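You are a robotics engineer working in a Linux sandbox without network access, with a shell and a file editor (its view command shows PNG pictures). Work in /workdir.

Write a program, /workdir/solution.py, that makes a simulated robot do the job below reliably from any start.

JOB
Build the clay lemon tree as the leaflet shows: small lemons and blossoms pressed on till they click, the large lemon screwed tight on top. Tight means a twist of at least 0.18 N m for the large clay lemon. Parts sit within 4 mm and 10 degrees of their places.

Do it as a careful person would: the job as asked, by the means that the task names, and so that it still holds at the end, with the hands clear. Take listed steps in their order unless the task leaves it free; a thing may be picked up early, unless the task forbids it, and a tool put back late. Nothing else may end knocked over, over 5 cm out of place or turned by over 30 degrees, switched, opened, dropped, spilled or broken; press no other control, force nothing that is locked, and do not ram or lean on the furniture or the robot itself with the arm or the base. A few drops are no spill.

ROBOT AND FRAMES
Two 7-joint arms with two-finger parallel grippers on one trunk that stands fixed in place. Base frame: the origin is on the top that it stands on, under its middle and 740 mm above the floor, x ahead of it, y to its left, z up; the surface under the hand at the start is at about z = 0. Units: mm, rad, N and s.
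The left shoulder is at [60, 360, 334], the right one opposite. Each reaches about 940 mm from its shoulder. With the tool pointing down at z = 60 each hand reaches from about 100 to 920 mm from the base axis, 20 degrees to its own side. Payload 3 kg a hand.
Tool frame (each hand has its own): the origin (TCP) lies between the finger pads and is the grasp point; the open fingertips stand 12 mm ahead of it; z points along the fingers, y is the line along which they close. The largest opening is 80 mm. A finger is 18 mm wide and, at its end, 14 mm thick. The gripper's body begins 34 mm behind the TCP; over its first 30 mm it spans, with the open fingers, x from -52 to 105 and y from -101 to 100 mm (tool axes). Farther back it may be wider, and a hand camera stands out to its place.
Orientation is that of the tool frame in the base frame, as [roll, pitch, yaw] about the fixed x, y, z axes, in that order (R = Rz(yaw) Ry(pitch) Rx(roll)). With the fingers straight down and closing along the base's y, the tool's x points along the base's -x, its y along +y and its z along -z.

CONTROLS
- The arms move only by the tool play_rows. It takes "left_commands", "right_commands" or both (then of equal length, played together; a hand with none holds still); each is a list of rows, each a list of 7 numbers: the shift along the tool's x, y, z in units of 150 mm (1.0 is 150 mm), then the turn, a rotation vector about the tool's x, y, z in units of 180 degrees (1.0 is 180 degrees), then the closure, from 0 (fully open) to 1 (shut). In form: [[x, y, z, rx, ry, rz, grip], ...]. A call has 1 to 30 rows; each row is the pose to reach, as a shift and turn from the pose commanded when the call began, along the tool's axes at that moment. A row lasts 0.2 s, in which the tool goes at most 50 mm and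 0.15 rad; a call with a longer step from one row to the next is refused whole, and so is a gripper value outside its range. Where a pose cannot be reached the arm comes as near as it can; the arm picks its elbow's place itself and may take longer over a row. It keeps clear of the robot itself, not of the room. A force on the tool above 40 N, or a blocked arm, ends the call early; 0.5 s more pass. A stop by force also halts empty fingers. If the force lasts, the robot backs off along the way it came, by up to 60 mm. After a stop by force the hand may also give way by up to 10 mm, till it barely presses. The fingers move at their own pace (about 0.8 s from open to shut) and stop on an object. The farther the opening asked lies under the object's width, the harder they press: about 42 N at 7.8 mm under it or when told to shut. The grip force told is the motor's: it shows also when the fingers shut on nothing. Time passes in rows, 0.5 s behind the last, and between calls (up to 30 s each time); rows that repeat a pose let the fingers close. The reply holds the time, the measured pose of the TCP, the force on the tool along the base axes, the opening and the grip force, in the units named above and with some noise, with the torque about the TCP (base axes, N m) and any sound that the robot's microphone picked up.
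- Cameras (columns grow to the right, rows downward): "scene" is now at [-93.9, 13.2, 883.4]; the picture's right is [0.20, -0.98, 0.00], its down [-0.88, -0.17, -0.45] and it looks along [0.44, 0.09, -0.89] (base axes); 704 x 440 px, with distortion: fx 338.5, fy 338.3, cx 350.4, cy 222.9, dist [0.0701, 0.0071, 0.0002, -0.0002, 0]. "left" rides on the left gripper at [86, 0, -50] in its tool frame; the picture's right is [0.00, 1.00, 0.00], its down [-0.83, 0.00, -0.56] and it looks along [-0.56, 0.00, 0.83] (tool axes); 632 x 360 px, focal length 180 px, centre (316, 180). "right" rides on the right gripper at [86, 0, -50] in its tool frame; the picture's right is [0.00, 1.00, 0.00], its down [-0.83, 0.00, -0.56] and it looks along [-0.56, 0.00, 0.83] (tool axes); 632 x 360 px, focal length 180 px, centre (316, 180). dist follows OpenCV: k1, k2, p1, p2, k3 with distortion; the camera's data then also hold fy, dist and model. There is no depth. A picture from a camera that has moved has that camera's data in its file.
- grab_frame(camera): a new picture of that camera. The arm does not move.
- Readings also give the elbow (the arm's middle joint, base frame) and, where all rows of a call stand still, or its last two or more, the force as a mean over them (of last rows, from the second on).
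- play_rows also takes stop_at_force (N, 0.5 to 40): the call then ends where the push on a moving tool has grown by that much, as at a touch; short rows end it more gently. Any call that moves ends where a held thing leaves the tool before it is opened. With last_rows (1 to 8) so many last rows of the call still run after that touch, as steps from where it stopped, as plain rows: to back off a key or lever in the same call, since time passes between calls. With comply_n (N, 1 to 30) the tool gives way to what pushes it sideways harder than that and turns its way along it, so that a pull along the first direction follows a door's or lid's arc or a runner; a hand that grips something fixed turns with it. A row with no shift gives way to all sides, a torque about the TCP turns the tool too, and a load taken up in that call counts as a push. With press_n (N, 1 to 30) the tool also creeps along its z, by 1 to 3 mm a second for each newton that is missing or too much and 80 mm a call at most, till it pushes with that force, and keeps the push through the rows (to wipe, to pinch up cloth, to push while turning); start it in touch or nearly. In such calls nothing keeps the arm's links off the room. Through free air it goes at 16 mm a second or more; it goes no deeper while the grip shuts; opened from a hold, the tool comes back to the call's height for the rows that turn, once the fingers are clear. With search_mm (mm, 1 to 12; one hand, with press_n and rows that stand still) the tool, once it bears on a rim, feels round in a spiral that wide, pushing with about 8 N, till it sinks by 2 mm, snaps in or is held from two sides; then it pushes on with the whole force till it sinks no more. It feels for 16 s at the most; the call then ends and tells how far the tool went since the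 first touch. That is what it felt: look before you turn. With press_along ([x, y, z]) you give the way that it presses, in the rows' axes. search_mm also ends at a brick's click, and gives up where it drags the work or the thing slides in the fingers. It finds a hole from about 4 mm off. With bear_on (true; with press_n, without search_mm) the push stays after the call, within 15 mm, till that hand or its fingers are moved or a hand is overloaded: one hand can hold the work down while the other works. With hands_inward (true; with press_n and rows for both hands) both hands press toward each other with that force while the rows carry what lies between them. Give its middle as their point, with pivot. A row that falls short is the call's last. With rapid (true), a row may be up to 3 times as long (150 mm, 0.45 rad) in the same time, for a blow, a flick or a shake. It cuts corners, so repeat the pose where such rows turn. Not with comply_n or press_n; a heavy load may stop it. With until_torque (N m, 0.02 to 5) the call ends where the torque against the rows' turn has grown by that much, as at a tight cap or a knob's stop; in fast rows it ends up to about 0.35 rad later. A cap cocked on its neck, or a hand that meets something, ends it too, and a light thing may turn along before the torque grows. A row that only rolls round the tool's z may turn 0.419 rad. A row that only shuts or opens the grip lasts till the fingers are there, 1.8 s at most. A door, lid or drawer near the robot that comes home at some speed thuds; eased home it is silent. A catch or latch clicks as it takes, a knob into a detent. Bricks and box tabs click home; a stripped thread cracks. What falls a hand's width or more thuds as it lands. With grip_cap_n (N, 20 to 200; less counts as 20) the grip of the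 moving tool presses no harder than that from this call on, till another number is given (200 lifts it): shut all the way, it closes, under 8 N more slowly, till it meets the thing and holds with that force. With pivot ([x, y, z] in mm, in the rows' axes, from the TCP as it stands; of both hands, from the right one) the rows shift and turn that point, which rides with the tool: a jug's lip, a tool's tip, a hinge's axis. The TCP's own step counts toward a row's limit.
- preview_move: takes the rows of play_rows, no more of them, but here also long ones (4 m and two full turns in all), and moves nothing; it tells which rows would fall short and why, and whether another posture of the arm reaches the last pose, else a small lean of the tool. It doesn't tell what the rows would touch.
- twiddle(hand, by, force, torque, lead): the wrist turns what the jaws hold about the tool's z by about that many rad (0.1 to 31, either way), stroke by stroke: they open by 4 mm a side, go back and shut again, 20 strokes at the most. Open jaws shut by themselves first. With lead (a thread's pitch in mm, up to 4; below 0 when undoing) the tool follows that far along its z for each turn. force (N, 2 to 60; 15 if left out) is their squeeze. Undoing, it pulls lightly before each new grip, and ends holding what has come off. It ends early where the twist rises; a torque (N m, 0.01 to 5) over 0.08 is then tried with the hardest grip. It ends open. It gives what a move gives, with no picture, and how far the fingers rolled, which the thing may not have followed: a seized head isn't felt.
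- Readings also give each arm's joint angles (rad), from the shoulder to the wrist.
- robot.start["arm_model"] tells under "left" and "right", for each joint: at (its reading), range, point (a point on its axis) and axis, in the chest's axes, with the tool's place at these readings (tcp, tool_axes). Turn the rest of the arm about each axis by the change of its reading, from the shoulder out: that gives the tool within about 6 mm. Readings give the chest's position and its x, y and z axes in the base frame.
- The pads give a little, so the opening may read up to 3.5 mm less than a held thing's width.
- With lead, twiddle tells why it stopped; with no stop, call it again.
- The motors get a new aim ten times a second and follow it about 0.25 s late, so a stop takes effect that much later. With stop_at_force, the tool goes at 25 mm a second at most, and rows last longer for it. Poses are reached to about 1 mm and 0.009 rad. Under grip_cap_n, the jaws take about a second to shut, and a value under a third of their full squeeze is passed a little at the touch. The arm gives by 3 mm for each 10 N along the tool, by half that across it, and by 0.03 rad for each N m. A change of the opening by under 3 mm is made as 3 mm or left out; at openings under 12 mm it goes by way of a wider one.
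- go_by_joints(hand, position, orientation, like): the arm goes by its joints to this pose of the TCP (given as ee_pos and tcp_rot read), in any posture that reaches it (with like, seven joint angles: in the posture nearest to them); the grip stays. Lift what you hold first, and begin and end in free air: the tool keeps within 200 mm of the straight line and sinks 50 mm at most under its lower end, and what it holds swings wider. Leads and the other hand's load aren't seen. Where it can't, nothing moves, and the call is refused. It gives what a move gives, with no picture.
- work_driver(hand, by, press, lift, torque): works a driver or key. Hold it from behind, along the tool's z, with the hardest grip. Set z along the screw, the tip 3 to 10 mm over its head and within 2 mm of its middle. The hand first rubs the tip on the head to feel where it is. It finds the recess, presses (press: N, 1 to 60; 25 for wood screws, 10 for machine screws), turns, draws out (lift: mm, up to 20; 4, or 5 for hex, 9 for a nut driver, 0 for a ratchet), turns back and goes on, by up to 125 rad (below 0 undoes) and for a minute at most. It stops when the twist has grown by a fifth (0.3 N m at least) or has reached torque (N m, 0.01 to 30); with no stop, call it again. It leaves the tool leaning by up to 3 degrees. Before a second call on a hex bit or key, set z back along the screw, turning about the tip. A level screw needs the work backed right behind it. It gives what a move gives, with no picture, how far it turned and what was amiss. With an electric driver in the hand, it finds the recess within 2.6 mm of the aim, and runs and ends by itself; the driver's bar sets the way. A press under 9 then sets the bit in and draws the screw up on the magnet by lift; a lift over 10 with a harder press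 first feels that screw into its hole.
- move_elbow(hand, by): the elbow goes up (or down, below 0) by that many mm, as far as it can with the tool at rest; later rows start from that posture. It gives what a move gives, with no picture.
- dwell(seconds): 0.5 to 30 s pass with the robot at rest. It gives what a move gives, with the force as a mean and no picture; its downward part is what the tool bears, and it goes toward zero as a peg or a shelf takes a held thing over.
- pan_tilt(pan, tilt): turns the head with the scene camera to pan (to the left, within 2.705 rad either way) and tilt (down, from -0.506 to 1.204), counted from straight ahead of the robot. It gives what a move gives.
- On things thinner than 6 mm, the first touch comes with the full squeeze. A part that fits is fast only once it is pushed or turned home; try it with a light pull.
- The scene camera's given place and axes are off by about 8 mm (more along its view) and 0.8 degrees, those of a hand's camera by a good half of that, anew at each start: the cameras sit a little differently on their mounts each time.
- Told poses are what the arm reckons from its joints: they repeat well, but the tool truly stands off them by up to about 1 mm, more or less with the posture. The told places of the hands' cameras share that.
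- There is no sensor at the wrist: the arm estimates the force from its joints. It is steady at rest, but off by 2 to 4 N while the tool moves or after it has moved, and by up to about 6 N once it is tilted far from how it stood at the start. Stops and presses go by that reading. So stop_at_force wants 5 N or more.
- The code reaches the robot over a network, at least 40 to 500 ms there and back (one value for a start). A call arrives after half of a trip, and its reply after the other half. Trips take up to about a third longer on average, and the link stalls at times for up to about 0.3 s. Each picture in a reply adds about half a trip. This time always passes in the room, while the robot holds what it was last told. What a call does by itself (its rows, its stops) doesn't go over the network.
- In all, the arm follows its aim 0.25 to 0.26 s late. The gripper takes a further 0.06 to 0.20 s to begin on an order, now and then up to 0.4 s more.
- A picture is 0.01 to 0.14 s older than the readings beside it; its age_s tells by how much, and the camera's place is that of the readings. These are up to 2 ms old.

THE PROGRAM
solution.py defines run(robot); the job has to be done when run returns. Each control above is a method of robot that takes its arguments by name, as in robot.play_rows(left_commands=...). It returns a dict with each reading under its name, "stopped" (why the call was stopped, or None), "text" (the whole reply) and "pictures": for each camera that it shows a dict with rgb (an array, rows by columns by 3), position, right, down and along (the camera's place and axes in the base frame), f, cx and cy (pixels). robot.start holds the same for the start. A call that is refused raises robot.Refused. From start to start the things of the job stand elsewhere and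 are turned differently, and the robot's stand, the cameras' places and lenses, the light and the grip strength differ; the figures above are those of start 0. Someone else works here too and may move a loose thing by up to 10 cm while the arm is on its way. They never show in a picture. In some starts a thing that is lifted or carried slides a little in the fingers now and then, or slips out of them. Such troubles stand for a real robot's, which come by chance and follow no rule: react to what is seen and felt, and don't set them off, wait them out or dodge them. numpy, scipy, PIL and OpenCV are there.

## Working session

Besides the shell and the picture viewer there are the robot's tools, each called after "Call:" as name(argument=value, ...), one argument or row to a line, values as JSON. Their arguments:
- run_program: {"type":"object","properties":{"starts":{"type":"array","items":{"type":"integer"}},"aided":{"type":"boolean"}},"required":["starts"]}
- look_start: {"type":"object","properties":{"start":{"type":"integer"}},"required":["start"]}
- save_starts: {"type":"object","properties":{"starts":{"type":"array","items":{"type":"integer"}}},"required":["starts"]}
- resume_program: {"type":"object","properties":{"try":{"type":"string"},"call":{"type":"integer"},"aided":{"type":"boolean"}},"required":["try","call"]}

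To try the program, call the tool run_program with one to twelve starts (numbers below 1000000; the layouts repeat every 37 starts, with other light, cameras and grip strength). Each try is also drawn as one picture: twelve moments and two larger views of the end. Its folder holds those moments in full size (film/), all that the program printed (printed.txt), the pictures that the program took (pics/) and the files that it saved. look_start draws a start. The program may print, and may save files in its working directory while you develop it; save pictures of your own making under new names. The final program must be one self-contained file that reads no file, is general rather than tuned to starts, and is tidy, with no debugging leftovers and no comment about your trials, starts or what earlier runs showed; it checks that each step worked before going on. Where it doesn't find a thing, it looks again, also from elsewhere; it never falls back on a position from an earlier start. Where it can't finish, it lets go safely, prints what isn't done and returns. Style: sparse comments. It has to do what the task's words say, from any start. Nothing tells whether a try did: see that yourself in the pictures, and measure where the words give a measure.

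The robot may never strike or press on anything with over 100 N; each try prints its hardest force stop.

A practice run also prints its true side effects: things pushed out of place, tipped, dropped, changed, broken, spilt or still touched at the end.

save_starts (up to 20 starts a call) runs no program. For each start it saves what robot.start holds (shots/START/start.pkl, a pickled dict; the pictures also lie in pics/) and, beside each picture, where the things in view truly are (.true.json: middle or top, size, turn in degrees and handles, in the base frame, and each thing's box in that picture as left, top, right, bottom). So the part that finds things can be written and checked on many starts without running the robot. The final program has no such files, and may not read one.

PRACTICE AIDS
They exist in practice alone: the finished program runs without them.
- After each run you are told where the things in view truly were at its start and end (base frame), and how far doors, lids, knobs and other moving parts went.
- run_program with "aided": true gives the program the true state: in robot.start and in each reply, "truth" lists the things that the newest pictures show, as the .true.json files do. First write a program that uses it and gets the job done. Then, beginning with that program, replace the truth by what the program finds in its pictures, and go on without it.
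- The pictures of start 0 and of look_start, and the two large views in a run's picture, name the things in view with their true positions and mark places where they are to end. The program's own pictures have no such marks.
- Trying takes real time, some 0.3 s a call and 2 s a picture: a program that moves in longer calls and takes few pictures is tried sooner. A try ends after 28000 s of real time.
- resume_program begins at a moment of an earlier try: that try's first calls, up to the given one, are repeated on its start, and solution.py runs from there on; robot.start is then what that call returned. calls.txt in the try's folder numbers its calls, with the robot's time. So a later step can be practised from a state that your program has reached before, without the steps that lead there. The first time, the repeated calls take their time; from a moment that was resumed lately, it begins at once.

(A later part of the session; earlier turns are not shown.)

```bash
cd /workdir; ps aux | grep -c "dev/sim"; cat /tmp/s1 /tmp/s2 | tail -150; wc -l src/*.py
```

```text
3
0 ok 87s 421c [b69R-14c30>70] [ll88R90c7>90] [sl91L106c13>90] sl74L45c11 sl90R90c17
2 FAILED 81s 376c [sl86R-75c9>90] [b3L-0c3>0] [sl87L75c9>90] sl88L-90c12 [!the small lemon cannot be brought to its place in this grasp>90] sl84R-60c9 !no grasp brings the small lemon to the tree
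15 ok 47s 378c [sl83R75c10>90] b69L-60c12 st18L15c11
27 ok 48s 394c [sl83L75c8>90] lt92L60c14
28 FAILED 33s 191c !no grasp brings the blossom to the tree
32 ok 76s 424c [sl99R143c14>90] [b175L150c22>100] lt94R-45c10 sl88R90c11 sl85R90c15 sl90L75c17 [ll99R135c7>90]
34 ok 105s 427c [sl90R-90c7>90] [sl90L105c8>90] [b1R30c5>0] [sl87R-87c9>90]
35 ok 67s 403c [sl99L76c11>90] [sl98R107c11>90] sl87L-75c10
7 ok 56s 361c sl83R75c12 sl92L-60c9 ll88R75c9
3 FAILED 40s 200c sl88L90c17 [!the small lemon cannot be brought to its place in this grasp>90] sl84L60c10 !no grasp brings the blossom to the tree
5 ok 60s 370c [ll88R-90c9>90] sl90R-45c17 sl88L-75c9 sl88R60c9
6 FAILED 52s 310c !no grasp brings the small lemon to the tree
8 FAILED 54s 297c sl88L90c16 b68L60c16 sl84R75c12 !no grasp brings the small lemon to the tree
9 ok 74s 391c [sl88R-28c11>90] [sl88R-75c10>90] sl90R75c10
11 FAILED 60s 326c [ll88R-60c5>90] !no grasp brings the small lemon to the tree
13 ok 53s 367c [ll88R120c6>90] [sl88R75c13>90]
FAKE: short left [245. 457. 157.]
16 ok 51s 370c [sl88L73c13>90] sl84R90c10 sl98L-90c15 st0L0c9
19 ok 69s 400c [sl84L-60c9>90] [b0R0c3>0]
20 FAILED 45s 204c [sl84R-75c8>90] !no grasp brings the blossom to the tree
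  154 src/a_geom.py
   47 src/b_kin.py
  126 src/c_world.py
  255 src/d_arm.py
   59 src/e_calib.py
  133 src/f_shapes.py
  143 src/g_fit.py
  149 src/h_plan.py
  160 src/i_find.py
  156 src/j_rig.py
  351 src/k_build.py
 1733 total
Context 4: dev/sim.py N.. = offline planning run (kinematics only; dev/lay/N.pkl real surveys, else truth); dev/ed.py has sub()/between() edit helpers. trace.py writes ckN.pkl checkpoints.
```

```bash
cd /workdir; cat src/k_build.py
```

```text
# ---------------------------------------------------------------- building the tree

STEPS = [LONG_TRUNK, BIG_BRANCH] + [LEMON] * 4 + [BLOSSOM] * 4 + [LONG_TRUNK, SMALL_BRANCH] + [LEMON] * 4 + [SHORT_TRUNK, BIG_LEMON]
LEAN_TOLL = {LEMON: 2.0, BLOSSOM: 4.0, BIG_BRANCH: 3.0, SMALL_BRANCH: 3.0, BIG_LEMON: 1.5, LONG_TRUNK: 1.0, SHORT_TRUNK: 1.0}
# The tilts from which a part settles well when it is let go, each with its cost.
RESTING = {LEMON: ((0, 1), (90, 3)), BIG_LEMON: ((90, 0),), BIG_BRANCH: ((0, 0),), SMALL_BRANCH: ((0, 0),),
           BLOSSOM: ((0, 0), (12, 3), (70, 14), (85, 15), (100, 16)),
           LONG_TRUNK: ((0, 0), (15, 3), (90, 14)), SHORT_TRUNK: ((0, 0), (15, 1), (30, 3), (90, 14))}
PEG_HEIGHT, THREAD_START, TWIST = 11.0, 189.0, 0.3


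def held_part(arm):
    return replace(arm.held, pose=arm.pose @ arm.held.pose)


def peg_pose(branch, index):
    """The seat of a level branch under the peg's tip, leaning outward as the branch does when it is pressed."""
    seat = branch.shape.pegs[index][1]
    tip = branch.pose @ (seat + Z * PEG_HEIGHT)
    return Pose((*tip[:2], branch.pose.p[2] + seat[2]), turn(np.cross(Z, unit(tip - branch.pose.p)) * deg(3)))


class Builder(Rig):
    @property
    def stack(self):
        return [part for part in self.tree if part.shape not in FRUIT]

    @property
    def top(self):
        return POT_TOP + sum(part.shape.height for part in self.stack)

    def goals(self, shape):
        if shape in FRUIT:
            branch, colour = self.stack[-1], 'yellow' if shape is LEMON else 'white'
            taken = [part.seat for part in self.tree]
            return [Goal(peg_pose(branch, i), -45 * Z, SPINS, peg=i)
                    for i, (cup, _) in enumerate(branch.shape.pegs) if cup == colour and (branch, i) not in taken]
        heights = [THREAD_START] if shape is BIG_LEMON else sorted({max(self.top, z) for z in (168, 160, 150, 130, 105, 0)})
        return [Goal(self.room.pot.pose @ Pose(Z * z), Z * (z - ROD_TOP - 25), QUARTERS if shape.pegs else SPINS, (z - self.top) / 200)
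                for z in heights]

    def resting_goals(self, part):
        """Open places to put the part down: upright if it stands well, or else with its top towards an arm."""
        shape, goals = part.shape, []
        for spot, cost in self.free_spots(part):
            towards = min((arm.shoulder - spot for arm in self.arms), key=norm) * (X + Y)
            for tilt, extra in RESTING[shape]:
                for bearing in SPINS[::3] if tilt else [0.0]:
                    askew = 0.7 * abs(angle(heading(bearing), towards) - 0.8) * (tilt > 50)
                    goals.append(Goal(rest_pose(shape, spot, tilt, bearing), -50 * Z, SPINS, cost + extra + askew))
        return goals

    # taking

    def go_to_best(self, plan):
        """Brings an arm to the approach pose of the best option that it can get to."""
        for _ in range(5):
            option = plan()
            if option is NOTHING:
                break
            if not option.arm.held and abs(option.arm.gap - option.gap) > 1:
                option.arm.set_gap(option.gap)
            if option.arm.approach(option):
                return option
        return NOTHING

    def go_to_goal(self, arm, goals):
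        option = self.go_to_best(lambda: best_option(arm, placings(arm.held, goals, arm.width + 9), self.obstacles(), arm.load))
        if option is NOTHING:
            raise Trouble(f'the {arm.held.shape.name} cannot be brought to its place in this grasp')
        return option

    def pick(self, part, option):
        arm = option.arm
        seen = fit(option.part, [arm.look()], 0.4, 0.02, 0.05, (3, 2, 1.5), nearby(part, [p for p in self.loose if p is not part]))
        shift = seen.centre - option.part.centre
        if seen.score < 0.2 or norm(shift) > 4:
            raise Trouble(f'the {part.shape.name} has been moved')
        tool = option.tool.moved(shift * (X + Y))
        if arm.line(tool, 10, stop_at_force=8) and norm(arm.pose.p - tool.p) > 3:
            arm.failed.append(option.tool)
            arm.line(option.above, 15)
            raise Trouble(f'the fingers met something at the {part.shape.name}')
        arm.set_gap(0, grip_cap_n=35 if part.shape is LEMON else 25)
        if not -option.leeway < arm.gap - option.width < 2.5:
            arm.set_gap(option.gap)
            arm.line(option.above, 15)
            raise Trouble(f'the {part.shape.name} is not between the fingers')
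        pose = arm.pose.inv() @ seen.pose
        across = (pose @ part.shape.pieces[0][1])[:, 1] if option.width in (part.shape.width, SOCKET) else (pose @ part.shape.points)[:, 1]
        arm.held, arm.width = Part(part.shape, pose.moved(-Y * (across.min() + across.max()) / 2)), arm.gap
        self.loose.remove(part)
        if arm.line(option.above, 15, stop_at_force=25):
            raise Trouble(f'the {part.shape.name} did not come up')
        return arm

    def check_hold(self, arm, view):
        """Measures how the part sits in the fingers now."""
        if arm.gap < arm.width - 6:
            raise Trouble(f'the {arm.held.shape.name} has slipped out')
        expected = held_part(arm)
        kept = fit(expected, [view], 0.2, 0.01, 0.01, (2, 1.5))
        slid = fit(expected, [view], 2.0, 0.15, 0.1, (6, 4, 2.5, 1.5))
        if slid.score > max(0.35, kept.score + 0.2):
            arm.held.pose = arm.pose.inv() @ slid.pose

    def release(self, arm, above):
        arm.set_gap(arm.width + 9)
        arm.held = None
        arm.line(arm.pose.moved(Z * (above.p - arm.pose.p)), 16)

    def put_down(self, arm):
        held = arm.held
        option = self.go_to_goal(arm, self.resting_goals(held_part(arm)))
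        self.check_hold(arm, arm.look())
        tool = option.tool
        lowest = ((tool @ held.pose) @ held.shape.points)[:, 2].min() - self.room.floor(option.part.centre)
        arm.line(tool.moved(-Z * (lowest + 0.5)), 5, stop_at_force=6)
        self.loose.append(held_part(arm))
        self.release(arm, option.above)

    def plan_shift(self, part):
        skews = deg([90, 30, -30, 60, -60] if part.shape in (LEMON, BIG_LEMON) else [90]) if abs(part.pose.axis[2]) < 0.5 else ()
        return plan_transfer(self.arms, part, self.resting_goals(part), self.obstacles(part), 0.0, ALL_LEANS, skews)

    def plan_mount(self, part):
        return plan_transfer(self.arms, part, self.goals(part.shape), self.obstacles(part), LEAN_TOLL[part.shape])

    def shift_one(self, parts):
        """Puts the first of the parts that can be taken down where, and so that, it is easier to take."""
        for part in parts:
            if self.plan_shift(part) is not NOTHING:
                self.inspect(part)
                option = self.go_to_best(lambda: self.plan_shift(part))
                if option is not NOTHING:
                    self.put_down(self.pick(part, option))
                    return True
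        return False

    def fetch(self, shape):
        """Takes a part of that shape in a grasp that can bring it to the tree."""
        for _ in range(6):
            parts = sorted((p for p in self.loose if p.shape is shape), key=lambda p: p.tilt + (p.score < 0.35) + self.random.uniform(0, 0.3))
            if not parts:
                raise Trouble(f'no {shape.name} was found')
            part = next((p for p in parts if self.plan_mount(p) is not NOTHING), parts[0])
            self.inspect(part)
            option = self.go_to_best(lambda: self.plan_mount(part))
            if option is not NOTHING:
                return self.pick(part, option)
            neighbours = sorted(nearby(part, [p for p in self.loose if p not in parts]), key=lambda p: norm(p.centre - part.centre))
            if not self.shift_one([part] + parts + neighbours):
                break
        raise Trouble(f'no grasp brings the {shape.name} to the tree')

    def clear_around_pot(self):
        """Moves parts away that the grown tree would make hard to take."""
        pot = self.room.pot.pose
        crown = place_balls(pot, balls(lathe([(75, 100), (70, 130), (46, 180)], sides=16), 18))
        for part in sorted(self.loose, key=lambda p: -norm(p.centre - pot.p)):
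            if norm((part.centre - pot.p)[:2]) < 200 and part.shape is not BIG_BRANCH:
                candidates, obstacles = [c for lean in ALL_LEANS for c in grasps(part, lean)], self.obstacles(part)
                limit = min(easiest(self.arms, candidates, obstacles, 9).cost, 9) + 3
                if easiest(self.arms, candidates, np.vstack([obstacles, crown]), limit) is NOTHING:
                    self.shift_one([part])

    # mounting

    def check_tree(self, view, held=()):
        """Measures the pot and the top branch again; a branch can tip a little on the rod."""
        pot = fit(self.room.pot, [view], (0.15, 0.15, 0.05), 0.001, 0.003, (3, 2, 1.5), self.tree + list(held))
        if pot.score > 0.25:
            self.move_pot(pot)
        branch = next((part for part in self.tree[::-1] if part.shape.pegs), None)
        seen = branch and fit(branch, [view], (0.5, 0.5, 0.3), 0.06, 0.04, (6, 4, 2, 1.5), [p for p in self.tree if p is not branch] + list(held))
        if (seen or pot).score < 0.2:
            raise Trouble('the tree has been moved')
        if branch:
            for part in self.tree:
                if part.seat[0] is branch:
                    part.pose = seen.pose @ branch.pose.inv() @ part.pose
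            branch.pose = seen.pose

    def line_up(self, arm):
        """Brings the held part over a goal, and tells the goal and the tool pose there after a last look."""
        shape = arm.held.shape
        for _ in range(3):
            goals = self.goals(shape)
            option = self.go_to_goal(arm, goals)
            view = arm.look()
            self.check_hold(arm, view)
            self.check_tree(view, [held_part(arm)])
            goal = self.goals(shape)[goals.index(option.goal)]
            pose = goal.pose @ option.goal.pose.inv() @ option.part.pose
            if not shape.pegs:
                now = held_part(arm).pose.R
                pose = Pose(goal.pose.p, swing(now[:, 2], goal.pose.axis) @ now)
            tool = pose @ arm.held.pose.inv()
            if norm(tool.p - option.tool.p) < 7 and norm(turn_of(tool.R @ option.tool.R.T)) < 0.15:
                return goal, tool
        raise Trouble(f'the {shape.name} cannot be brought to the tree in this grasp')

    def lower(self, arm, tool, depth):
        """Lowers the held part from over a tip, that high above the tool pose, till it is there or bears on something."""
        arm.heard = ''
        if arm.line(tool.moved(Z * (depth + 5)), 12, 1.0, stop_at_force=10):
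            raise Trouble(f'the {arm.held.shape.name} met something over the tree')
        arm.line(tool, 4, stop_at_force=6)

    def press_on(self, arm):
        shape, branch = arm.held.shape, self.stack[-1]
        for _ in range(4):
            goal, tool = self.line_up(arm)
            seat, above = branch.shape.pegs[goal.peg][1], tool.moved(-goal.way)
            self.lower(arm, tool, (branch.pose @ seat - goal.pose.p)[2] + PEG_HEIGHT)
            arm.push(-Z, 9, 5)
            if arm.pose.p[2] > tool.p[2] + 2:
                arm.push(-Z, 9, 2, search_mm=4)
            for force in (13, 18, 23, 27, 30):
                if 'snap' not in arm.heard and arm.pose.p[2] < tool.p[2] + 2:
                    arm.push(-Z, force, 8)
            if 'snap' not in arm.heard:
                deepest = arm.pose
                arm.line(deepest.moved(Z * 20), 15)
                if 'snap' in arm.heard:
                    arm.line(deepest, 4, stop_at_force=6)
            if 'snap' in arm.heard:
                spin = held_part(arm).pose.R
                self.tree.append(Part(shape, Pose(branch.pose @ seat, swing(spin[:, 2], branch.pose.axis) @ spin), seat=(branch, goal.peg)))
                return self.release(arm, above)
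            arm.line(above, 16)
        raise Trouble(f'the {shape.name} did not click')

    def slide_on(self, arm):
        shape = arm.held.shape
        for _ in range(4):
            goal, tool = self.line_up(arm)
            self.lower(arm, tool, ROD_TOP - goal.pose.p[2])
            if arm.pose.p[2] > tool.p[2] + 4:
                arm.push(-Z, 9, 2, search_mm=4)
            if arm.pose.p[2] < tool.p[2] + 4:
                spin, height = held_part(arm).pose.R, THREAD_START if shape is BIG_LEMON else self.top
                self.tree.append(Part(shape, Pose(self.room.pot.pose.p + Z * height, swing(spin[:, 2], Z) @ spin)))
                return self.release(arm, tool.moved(-goal.way))
            arm.line(tool.moved(-goal.way), 16)
        raise Trouble(f'the {shape.name} did not go on the rod')

    def push_home(self, seen):
        """Takes hold of the newest part of the tree where it is seen to hang, and pushes it down."""
        candidates, obstacles = [c for lean in LEANS for c in grasps(seen, lean)], self.obstacles(self.tree[-1])
        option = self.go_to_best(lambda: easiest(self.arms, candidates, obstacles))
        if option is not NOTHING:
            arm = option.arm
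            if not arm.line(option.tool, 10, stop_at_force=8):
                arm.set_gap(0, grip_cap_n=30)
                arm.push(-Z, 25 if seen.shape in FRUIT else 8, 12)
                arm.set_gap(option.gap)
            arm.line(option.above, 16)

    def confirm(self, arm):
        """Sees that the newest part of the tree is in its place."""
        part, views = self.tree[-1], [arm.look()]
        if not part.shape.pegs:
            self.check_tree(views[0])
        rises = (0, 7) if part.shape in FRUIT + (BIG_LEMON,) else np.arange(0, ROD_TOP - part.pose.p[2], 8)
        for attempt in range(4):
            fits = [fit(replace(part, pose=part.pose.moved(Z * rise)), views, 1.2, 0.06, 0.1, (4, 2.5, 1.5), self.tree[:-1]) for rise in rises]
            seen = max(fits, key=lambda p: p.score + 0.08 * (p is fits[0]))
            if seen.score > 0.15 and norm(seen.centre - part.centre) < 3.5:
                part.pose = seen.pose if part.shape.pegs else part.pose
                return
            if attempt and seen.score > 0.3:
                self.push_home(seen)
            views = self.close_views(part.centre)
        self.tree.pop()
        raise Trouble(f'the {part.shape.name} is not in its place')

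    def tighten(self):
        lemon = self.tree[-1]
        for _ in range(3):
            candidates = [Option(0.0, Pose(lemon.pose.p + Z * 30, tool_axes(spin)), -50 * Z, BIG_LEMON.width + 14) for spin in SPINS]
            option = self.go_to_best(lambda: easiest(self.arms, candidates, self.obstacles(lemon)))
            if option is NOTHING:
                break
            arm = option.arm
            arm.heard = ''
            if not arm.line(option.tool, 10, stop_at_force=8):
                for _ in range(6):
                    reply = arm.call('twiddle', hand=arm.name, by=12.0, force=15, torque=TWIST, lead=0.8)
                    if reply['stopped']:
                        break
                arm.set_gap(option.gap)
            arm.line(arm.pose.moved(Z * 50), 16)
            if 'torque asked for' in arm.heard:
                lemon.pose.p[2] = self.top - BIG_LEMON.height
                return self.confirm(arm)
        raise Trouble('the large lemon did not get tight')

    # the whole job

    def free_hands(self):
        for arm in self.arms:
            if arm.held and arm.gap < arm.width - 6:
                arm.held = None
            for _ in range(4):
                if not arm.parked and arm.gaps(arm.q[None], self.obstacles())[0] < 10:
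                    arm.line(arm.pose.moved(Z * 25), 16, stop_at_force=15)
            if arm.held:
                self.put_down(arm)

    def persist(self, action, *arguments):
        for attempt in range(3):
            try:
                if attempt:
                    self.free_hands()
                    self.survey()
                return action(*arguments)
            except Trouble as trouble:
                print(f'Trying again: {trouble}')
        raise Trouble('too many tries failed')

    def add(self, shape, count):
        if len(self.tree) < count:
            arm = self.fetch(shape)
            (self.press_on if shape in FRUIT else self.slide_on)(arm)
            self.confirm(arm)

    def build(self):
        self.overview()
        self.measure()
        for count, shape in enumerate(STEPS, 1):
            if shape is BIG_BRANCH:
                self.persist(self.clear_around_pot)
            self.persist(self.add, shape, count)
        self.persist(self.tighten)


def run(robot):
    builder = Builder(robot)
    try:
        builder.build()
        print('The lemon tree is built.')
    except Trouble as trouble:
        left = [shape.name for shape in STEPS[len(builder.tree):]] + ['tightening the large lemon']
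        print(f'Not finished: {trouble}. Still to do: {", ".join(left)}.')
        with contextlib.suppress(Trouble):
            builder.free_hands()
    for arm in builder.arms:
        with contextlib.suppress(Trouble):
            arm.park()
```

```bash
cd /workdir; cat src/h_plan.py src/f_shapes.py
```

```text
# ---------------------------------------------------------------- choosing grasps

@dataclass(eq=False)
class Goal:
    """Where a part is let go; it comes in along the way and may be spun about its axis by any of the spins."""
    pose: Pose
    way: np.ndarray
    spins: np.ndarray
    cost: float = 0.0
    peg: int = None


@dataclass
class Option:
    """A tool pose, the way in from its approach pose, and the posture for that approach."""
    cost: float
    tool: Pose = None
    way: np.ndarray = None
    gap: float = 0.0
    part: Part = None
    goal: Goal = None
    width: float = 0.0
    leeway: float = 0.0
    arm: Arm = None
    q: np.ndarray = None

    @property
    def above(self):
        return self.tool.moved(-self.way)


NOTHING = Option(np.inf)
SPINS = np.arange(24) * np.pi / 12
FINE_SPINS = np.arange(48) * np.pi / 24
LEANS = deg([0, 15, -15, 30, -30, 45, -45, 60, -60, 75, -75, 90, -90])
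ALL_LEANS = deg(np.arange(-165, 181, 15))
SOCKET = 15.0
# How far the fingers stay short of the middle, and how much wider they open than the part, each with its cost.
DEPTHS = ((0, 0.0), (3, 0.7), (6, 1.5), (8.5, 4.0))
MARGINS = ((16, 0.0), (9, 1.0), (5, 4.0))


def best_option(arm, candidates, obstacles, load=NO_BALLS, limit=np.inf):
    """The cheapest of the candidates that leaves the hand and the arm clear all the way in."""
    candidates = [replace(c) for c in candidates if c.cost < limit and not arm.shuns(c.tool)]
    for gap in sorted({c.gap for c in candidates}):
        group = [c for c in candidates if c.gap == gap]
        p, R, way = (np.array(values) for values in zip(*[(c.tool.p, c.tool.R, c.way) for c in group]))
        least = np.full(len(group), 1e3)
        for share in (0, 0.2, 0.4, 0.7, 1):
            live = least > 1
            if live.any():
                room = arm.hand_gaps(p[live] - way[live] * share, R[live], gap, obstacles, load if share == 1 else NO_BALLS)
                least[live] = np.minimum(least[live], room)
        for c, room in zip(group, least):
            c.cost = c.cost + 0.06 * max(8 - room, 0) ** 2 if room > 1 else np.inf
    queue = sorted(candidates, key=lambda c: c.cost)
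    best = NOTHING
    while queue and queue[0].cost + 0.7 < min(best.cost, limit):
        batch, queue = [c for c in queue[:16] if c.cost < limit], queue[16:]
        for c, q, cost in zip(batch, *arm.postures([[c.above, c.tool] for c in batch], obstacles)):
            if c.cost + cost < min(best.cost, limit):
                best = replace(c, cost=c.cost + cost, arm=arm, q=q)
    return best


def easiest(arms, candidates, obstacles, limit=np.inf):
    return min((best_option(arm, candidates, obstacles, limit=limit) for arm in arms), key=lambda option: option.cost)


def grasps(part, lean, spin=0.0, skew=0.0):
    """Ways to take the part with the tool leaning that much from its axis.

    The spin is counted from the twigs or petals. With a skew, the hand is turned about the vertical afterwards.
    """
    shape, height, width = part.shape, part.shape.waist, part.shape.width
    poses, spins = [level_frame(part.pose)], SPINS if abs(part.pose.axis[2]) > 0.7 else FINE_SPINS
    if shape.pegs:
        poses, spins, height = [part.pose], QUARTERS + spin, 8 + 12 * np.cos(lean) + 9 * abs(np.sin(lean))
    elif skew:
        height = shape.height / 2
    elif shape is BLOSSOM and np.cos(lean) < -0.3:
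        height, width = 1.0, SOCKET
    elif shape is BLOSSOM:
        poses, spins = [part.pose], np.arange(10) * np.pi / 5 + spin
    elif shape in TRUNKS:
        poses.append(poses[0] @ Pose(Z * shape.height, DOWN))
    found = []
    for pose, about in itertools.product(poses, spins):
        middle, R = pose @ (Z * height), turn(Z * skew) @ pose.R @ tool_axes(about, lean)
        if R[2, 2] > -0.4 or abs(R[2, 1]) > 0.55:
            continue
        if skew:
            extent = (pose @ shape.points - middle) @ R[:, 1]
            middle, width = middle + R[:, 1] * (extent.min() + extent.max()) / 2, float(np.round(np.ptp(extent)))
        way = -50 * unit(Z - R[:, 1] * R[2, 1])
        for (back, shallow), (margin, narrow) in itertools.product(DEPTHS[:1] if shape.pegs else DEPTHS, MARGINS):
            cost, tool = 6 * abs(R[2, 1]) + shallow + narrow, Pose(middle - R[:, 2] * back, R)
            found.append(Option(cost, tool, way, width + margin, replace(part, pose=pose), width=width, leeway=0.3 * width if skew else 4.0))
    return found


def placings(held, goals, gap):
    """Tool poses that bring the held part to the goals."""
    found = []
    for goal in goals:
        for spin in goal.spins:
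            pose = goal.pose @ Pose(R=turn(Z * spin))
            tool = pose @ held.pose.inv()
            if tool.R[2, 2] < 0.3 and abs(tool.R[2, 1]) < 0.35:
                found.append(Option(goal.cost + 3 * abs(tool.R[2, 1]), tool, goal.way, gap, replace(held, pose=pose), goal))
    return found


def plan_transfer(arms, part, goals, obstacles, toll, leans=LEANS, skews=()):
    """The best grasp from which the same arm can bring the part to one of the goals; a lean costs the toll."""
    turns = [(0.0, spin, 0.0) for spin in deg(np.arange(0, 90, 15) if part.shape.pegs else [0])]
    turns += [(2.5, deg(18), 0.0)] * (part.shape is BLOSSOM) + [(3.0, 0.0, skew) for skew in skews]
    tolls = [(toll * abs(lean) + 0.2 * (lean < 0) + cost, lean, spin, skew) for lean in leans for cost, spin, skew in turns]
    around = np.vstack([obstacles, part.balls - (0, 0, 0, 4)])
    best = NOTHING
    for cost, lean, spin, skew in sorted(tolls):
        for arm in sorted(arms, key=lambda a: norm(a.shoulder - part.centre)):
            pick = best_option(arm, grasps(part, lean, spin, skew), around, limit=best.cost - cost - 2)
            if pick is not NOTHING:
                held = replace(part, pose=pick.tool.inv() @ pick.part.pose)
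                place = best_option(arm, placings(held, goals, pick.width + 8), obstacles, held.balls, best.cost - cost - pick.cost - 0.5)
                if place is not NOTHING:
                    best = replace(pick, cost=cost + pick.cost + place.cost)
    return best


def plan_view(arms, target, obstacles, earlier=()):
    """A close view of the target with a free line of sight, from a side not used in the earlier views."""
    sights = obstacles[norm(obstacles[:, :3] - target) > 30]
    best = NOTHING
    for arm in sorted(arms, key=lambda a: a.parked):
        candidates = []
        for distance, lean, yaw in itertools.product((150, 200, 270), deg([0, 25]), SPINS[::2]):
            tool = arm.aim(target, distance, yaw, lean)
            eye = tool @ arm.mount.p
            line = np.linspace(target, eye, 16)[None, 2:]
            cost = (distance - 150) / 30 + lean + arm.parked + 0.4 * np.clip(16 - ball_gaps(line, np.zeros(14), sights)[0], 0, 20)
            cost += sum(8 * max(0.9 - angle(eye - target, view.pose.p - target), 0) for view in earlier)
            candidates.append(Option(cost, tool, np.zeros(3), arm.gap))
        option = best_option(arm, candidates, obstacles + (0, 0, 0, 15), limit=best.cost)
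        best = option if option.cost < best.cost else best
    return best

# ---------------------------------------------------------------- the parts' shapes

def lathe(profile, at=(0, 0, 0), sides=24):
    a = np.arange(sides) * 2 * np.pi / sides
    return np.array([(r * np.cos(t), r * np.sin(t), z) for r, z in profile for t in a]) + at


def oval(radius, half_length, middle, low, high, rings=15):
    z = middle - half_length * np.cos(np.linspace(*np.arccos(np.clip((middle - np.array([low, high])) / half_length, -1, 1)), rings))
    return lathe(zip(radius * np.sqrt(np.maximum(1 - ((z - middle) / half_length) ** 2, 0)), z), sides=32)


def brick(low, high):
    return np.array(list(itertools.product(*zip(low, high))), float)


def spun(points, a):
    return np.asarray(points, float) @ turn(Z * a).T


@dataclass(eq=False)
class Shape:
    """A part in its own frame: the origin is the mouth of its hole, z is its axis."""
    name: str
    pieces: list
    balls: np.ndarray
    waist: float = 0.0
    width: float = 0.0
    height: float = 0.0
    tilts: tuple = (0,)
    pegs: list = field(default_factory=list)

    def __post_init__(self):
        self.points = np.vstack([points for _, points in self.pieces])
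        self.half = np.abs(self.points).max(0)


def lemon_shape(name, width, length, waist, height, nub, hole):
    pieces = [('yellow', oval(width / 2, length / 2, waist, 0, waist + length / 2)),
              ('yellow', lathe([(nub * 1.2, height - nub * 1.6), (nub * 0.85, height - nub * 0.6), (nub * 0.4, height)], sides=12)),
              ('dark', lathe([(hole, 0)], sides=12))]
    cover = np.vstack([balls(Z * waist, width / 2), balls([Z * (waist + k * length / 6) for k in (-1, 1)], width * 0.43),
                       balls(Z * (height - nub), nub)])
    return Shape(name, pieces, cover, waist, width, height, (0, 85))


def trunk_shape(name, height):
    rims = balls(lathe([(8, 3), (8, height - 3)], sides=8), 3.5)
    pieces = [('brown', lathe([(10.7, 0), (10.7, height)]))] + [('dark', lathe([(6.2, z)], sides=16)) for z in (0, height)]
    return Shape(name, pieces, np.vstack([chain_of_balls(Z * 10.5, Z * max(height - 10.5, 10.5), 11, 5), rims]), height / 2, 22, height, (0, 90))


def blossom_shape(socket=7.4, neck=11.9, top=20.9, reach=15.2, lobe=5.3, eye=3.9):
    pieces = [('green', lathe([(socket - 1, 0), (socket, 1.5), (socket, neck)])),
              ('white', lathe([(socket, neck), (10, top - 1.5), (10, top)])), ('yellow', oval(eye, 3.0, top, top, top + 2.9, 4))]
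    petals = [heading((k + 0.5) * 2 * np.pi / 5) * (reach - lobe) for k in range(5)]
    pieces += [('white', np.vstack([lathe([(lobe, top - 1.5), (lobe, top)], at, 12), lathe([(socket / 2, neck)], unit(at) * socket / 2, 6)]))
               for at in petals]
    cover = np.vstack([balls(Z * 7, 7.5), balls(Z * 15, 8), balls(np.add(petals, Z * 18), 5)])
    return Shape('blossom', pieces, cover, top - 1.5, 28, 21, (0, 68, 180))


def branch_shape(name, arms, leaves, leaf, hub=(12.6, 18.0), cup=(8.1, 9.0), twig=(3.3, 6.3)):
    """Arms: colour, bearing, radius, peg radius and peg top. Leaf: root, tip, half width and height."""
    pieces, cover, pegs = [('brown', lathe([(hub[0], 0), hub]))], [balls(lathe([(7, 9)], sides=6), 8)], []
    for colour, bearing, radius, thick, top in arms:
        at = heading(bearing) * radius
        pieces += [('brown', spun(brick((hub[0], -twig[0], 1), (radius - cup[0], twig[0], twig[1])), bearing)),
                   (colour, lathe([(cup[0], 0), cup], at)),
                   (colour, lathe([(thick, cup[1]), (thick, top - 1.5), (thick - 1, top)], at, 12))]
        cover += [chain_of_balls(unit(at) * 16 + Z * 4, at + Z * 4, 4, 8), balls(at + Z * 4, 8.5), balls(at + Z * (top - 3), 3.5)]
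        pegs.append((colour, at + Z * cup[1]))
    root, tip, half, z = leaf
    along = np.linspace(0, 1, 13)
    blade = np.array([(root + (tip - root) * k, side * half * np.sin(np.pi * k ** 0.85) ** 0.85, z) for k in along for side in (-1, 1)])
    for bearing in leaves:
        pieces.append(('green', spun(blade, bearing)))
        cover.append(balls(spun(np.vstack([blade[2:-1], blade[4:-4:2] * (1, 0, 1)]), bearing), 2.5))
    return Shape(name, pieces, np.vstack(cover), hub[1] - 4, 2 * hub[0], hub[1], pegs=pegs)


def pot_shape(rim=53.7, skirt=51.5, soil=45.9, rod=3.9, shoulder=183.5, tip=2.7, top=POT_TOP):
    pieces = [('blue', brick((-rim, -rim, skirt), (rim, rim, top))), ('soil', brick((-soil, -soil, top), (soil, soil, top + 0.2))),
              ('steel', brick((-rod, -rod, top), (rod, rod, shoulder))),
              ('steel', lathe([(tip, shoulder + 3), (tip, ROD_TOP - 1), (tip - 1, ROD_TOP)], sides=12))]
    corners = [np.array([a * (rim - 3), b * (rim - 3), top - 4]) for a, b in ((1, 1), (1, -1), (-1, -1), (-1, 1))]
    cover = [chain_of_balls(corner, end, 5, 8) for i, corner in enumerate(corners) for end in (corners[i - 1], corner * (X + Y))]
    cover += [chain_of_balls(Z * top, Z * (shoulder - 3), 5.7), chain_of_balls(Z * shoulder, Z * (ROD_TOP - 3), 3.5)]
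    return Shape('pot', pieces, np.vstack(cover))


def board_shape(half, pegs, thick):
    """The origin lies on the table; pegs are given from the middle."""
    cover = np.vstack([chain_of_balls((x, y, BOARD_TOP + 2), (x, y, BOARD_TOP + 8), thick) for x, y in pegs])
    return Shape('board', [('wood', brick((-half[0], -half[1], 0), (*half, BOARD_TOP)))], cover)


QUARTERS = np.arange(4) * np.pi / 2
LEMON = lemon_shape('small lemon', 31, 42.2, 19.3, 43.6, 5.2, 4.4)
BIG_LEMON = lemon_shape('large lemon', 42, 56.5, 27.6, 60, 7.4, 3.8)
LONG_TRUNK, SHORT_TRUNK = trunk_shape('long trunk piece', 36), trunk_shape('short trunk piece', 18)
BLOSSOM = blossom_shape()
BIG_BRANCH = branch_shape('large branch', [('white', a, 74, 2.5, 20) for a in QUARTERS] + [('yellow', a + np.pi / 4, 70, 3.5, 20) for a in QUARTERS],
                          (np.arange(8) + 0.5) * np.pi / 4, (24.2, 92.6, 11.8, 2.7))
SMALL_BRANCH = branch_shape('small branch', [('yellow', a, 46, 3.5, 20) for a in QUARTERS], QUARTERS + np.pi / 4, (11.2, 65, 13, 2.9))
POT = pot_shape()
POT_BODY = brick((-48, -48, 0), (48, 48, 50))
BOARDS = [board_shape((144.5, 120), [(-112.5, y) for y in (87, 29, -29, -87)], 4.0),
          board_shape((144.5, 129), [(x, y) for x in (-116.5, -58.5, -0.5, 57.5) for y in (86, 28, -30, -88) if x < -50 or y > 0], 3.0)]
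TRUNKS, FRUIT = (LONG_TRUNK, SHORT_TRUNK), (LEMON, BLOSSOM)
KIT = {BIG_BRANCH: 1, SMALL_BRANCH: 1, BIG_LEMON: 1, LEMON: 8, BLOSSOM: 4, LONG_TRUNK: 2, SHORT_TRUNK: 1}


@dataclass(eq=False)
class Part:
    shape: Shape
    pose: Pose
    score: float = 0.0
    seat: tuple = (None, None)

    @property
    def centre(self):
        return self.pose @ (Z * self.shape.waist)

    @property
    def balls(self):
        return place_balls(self.pose, self.shape.balls)

    @property
    def tilt(self):
        return angle(self.pose.axis, Z)
```

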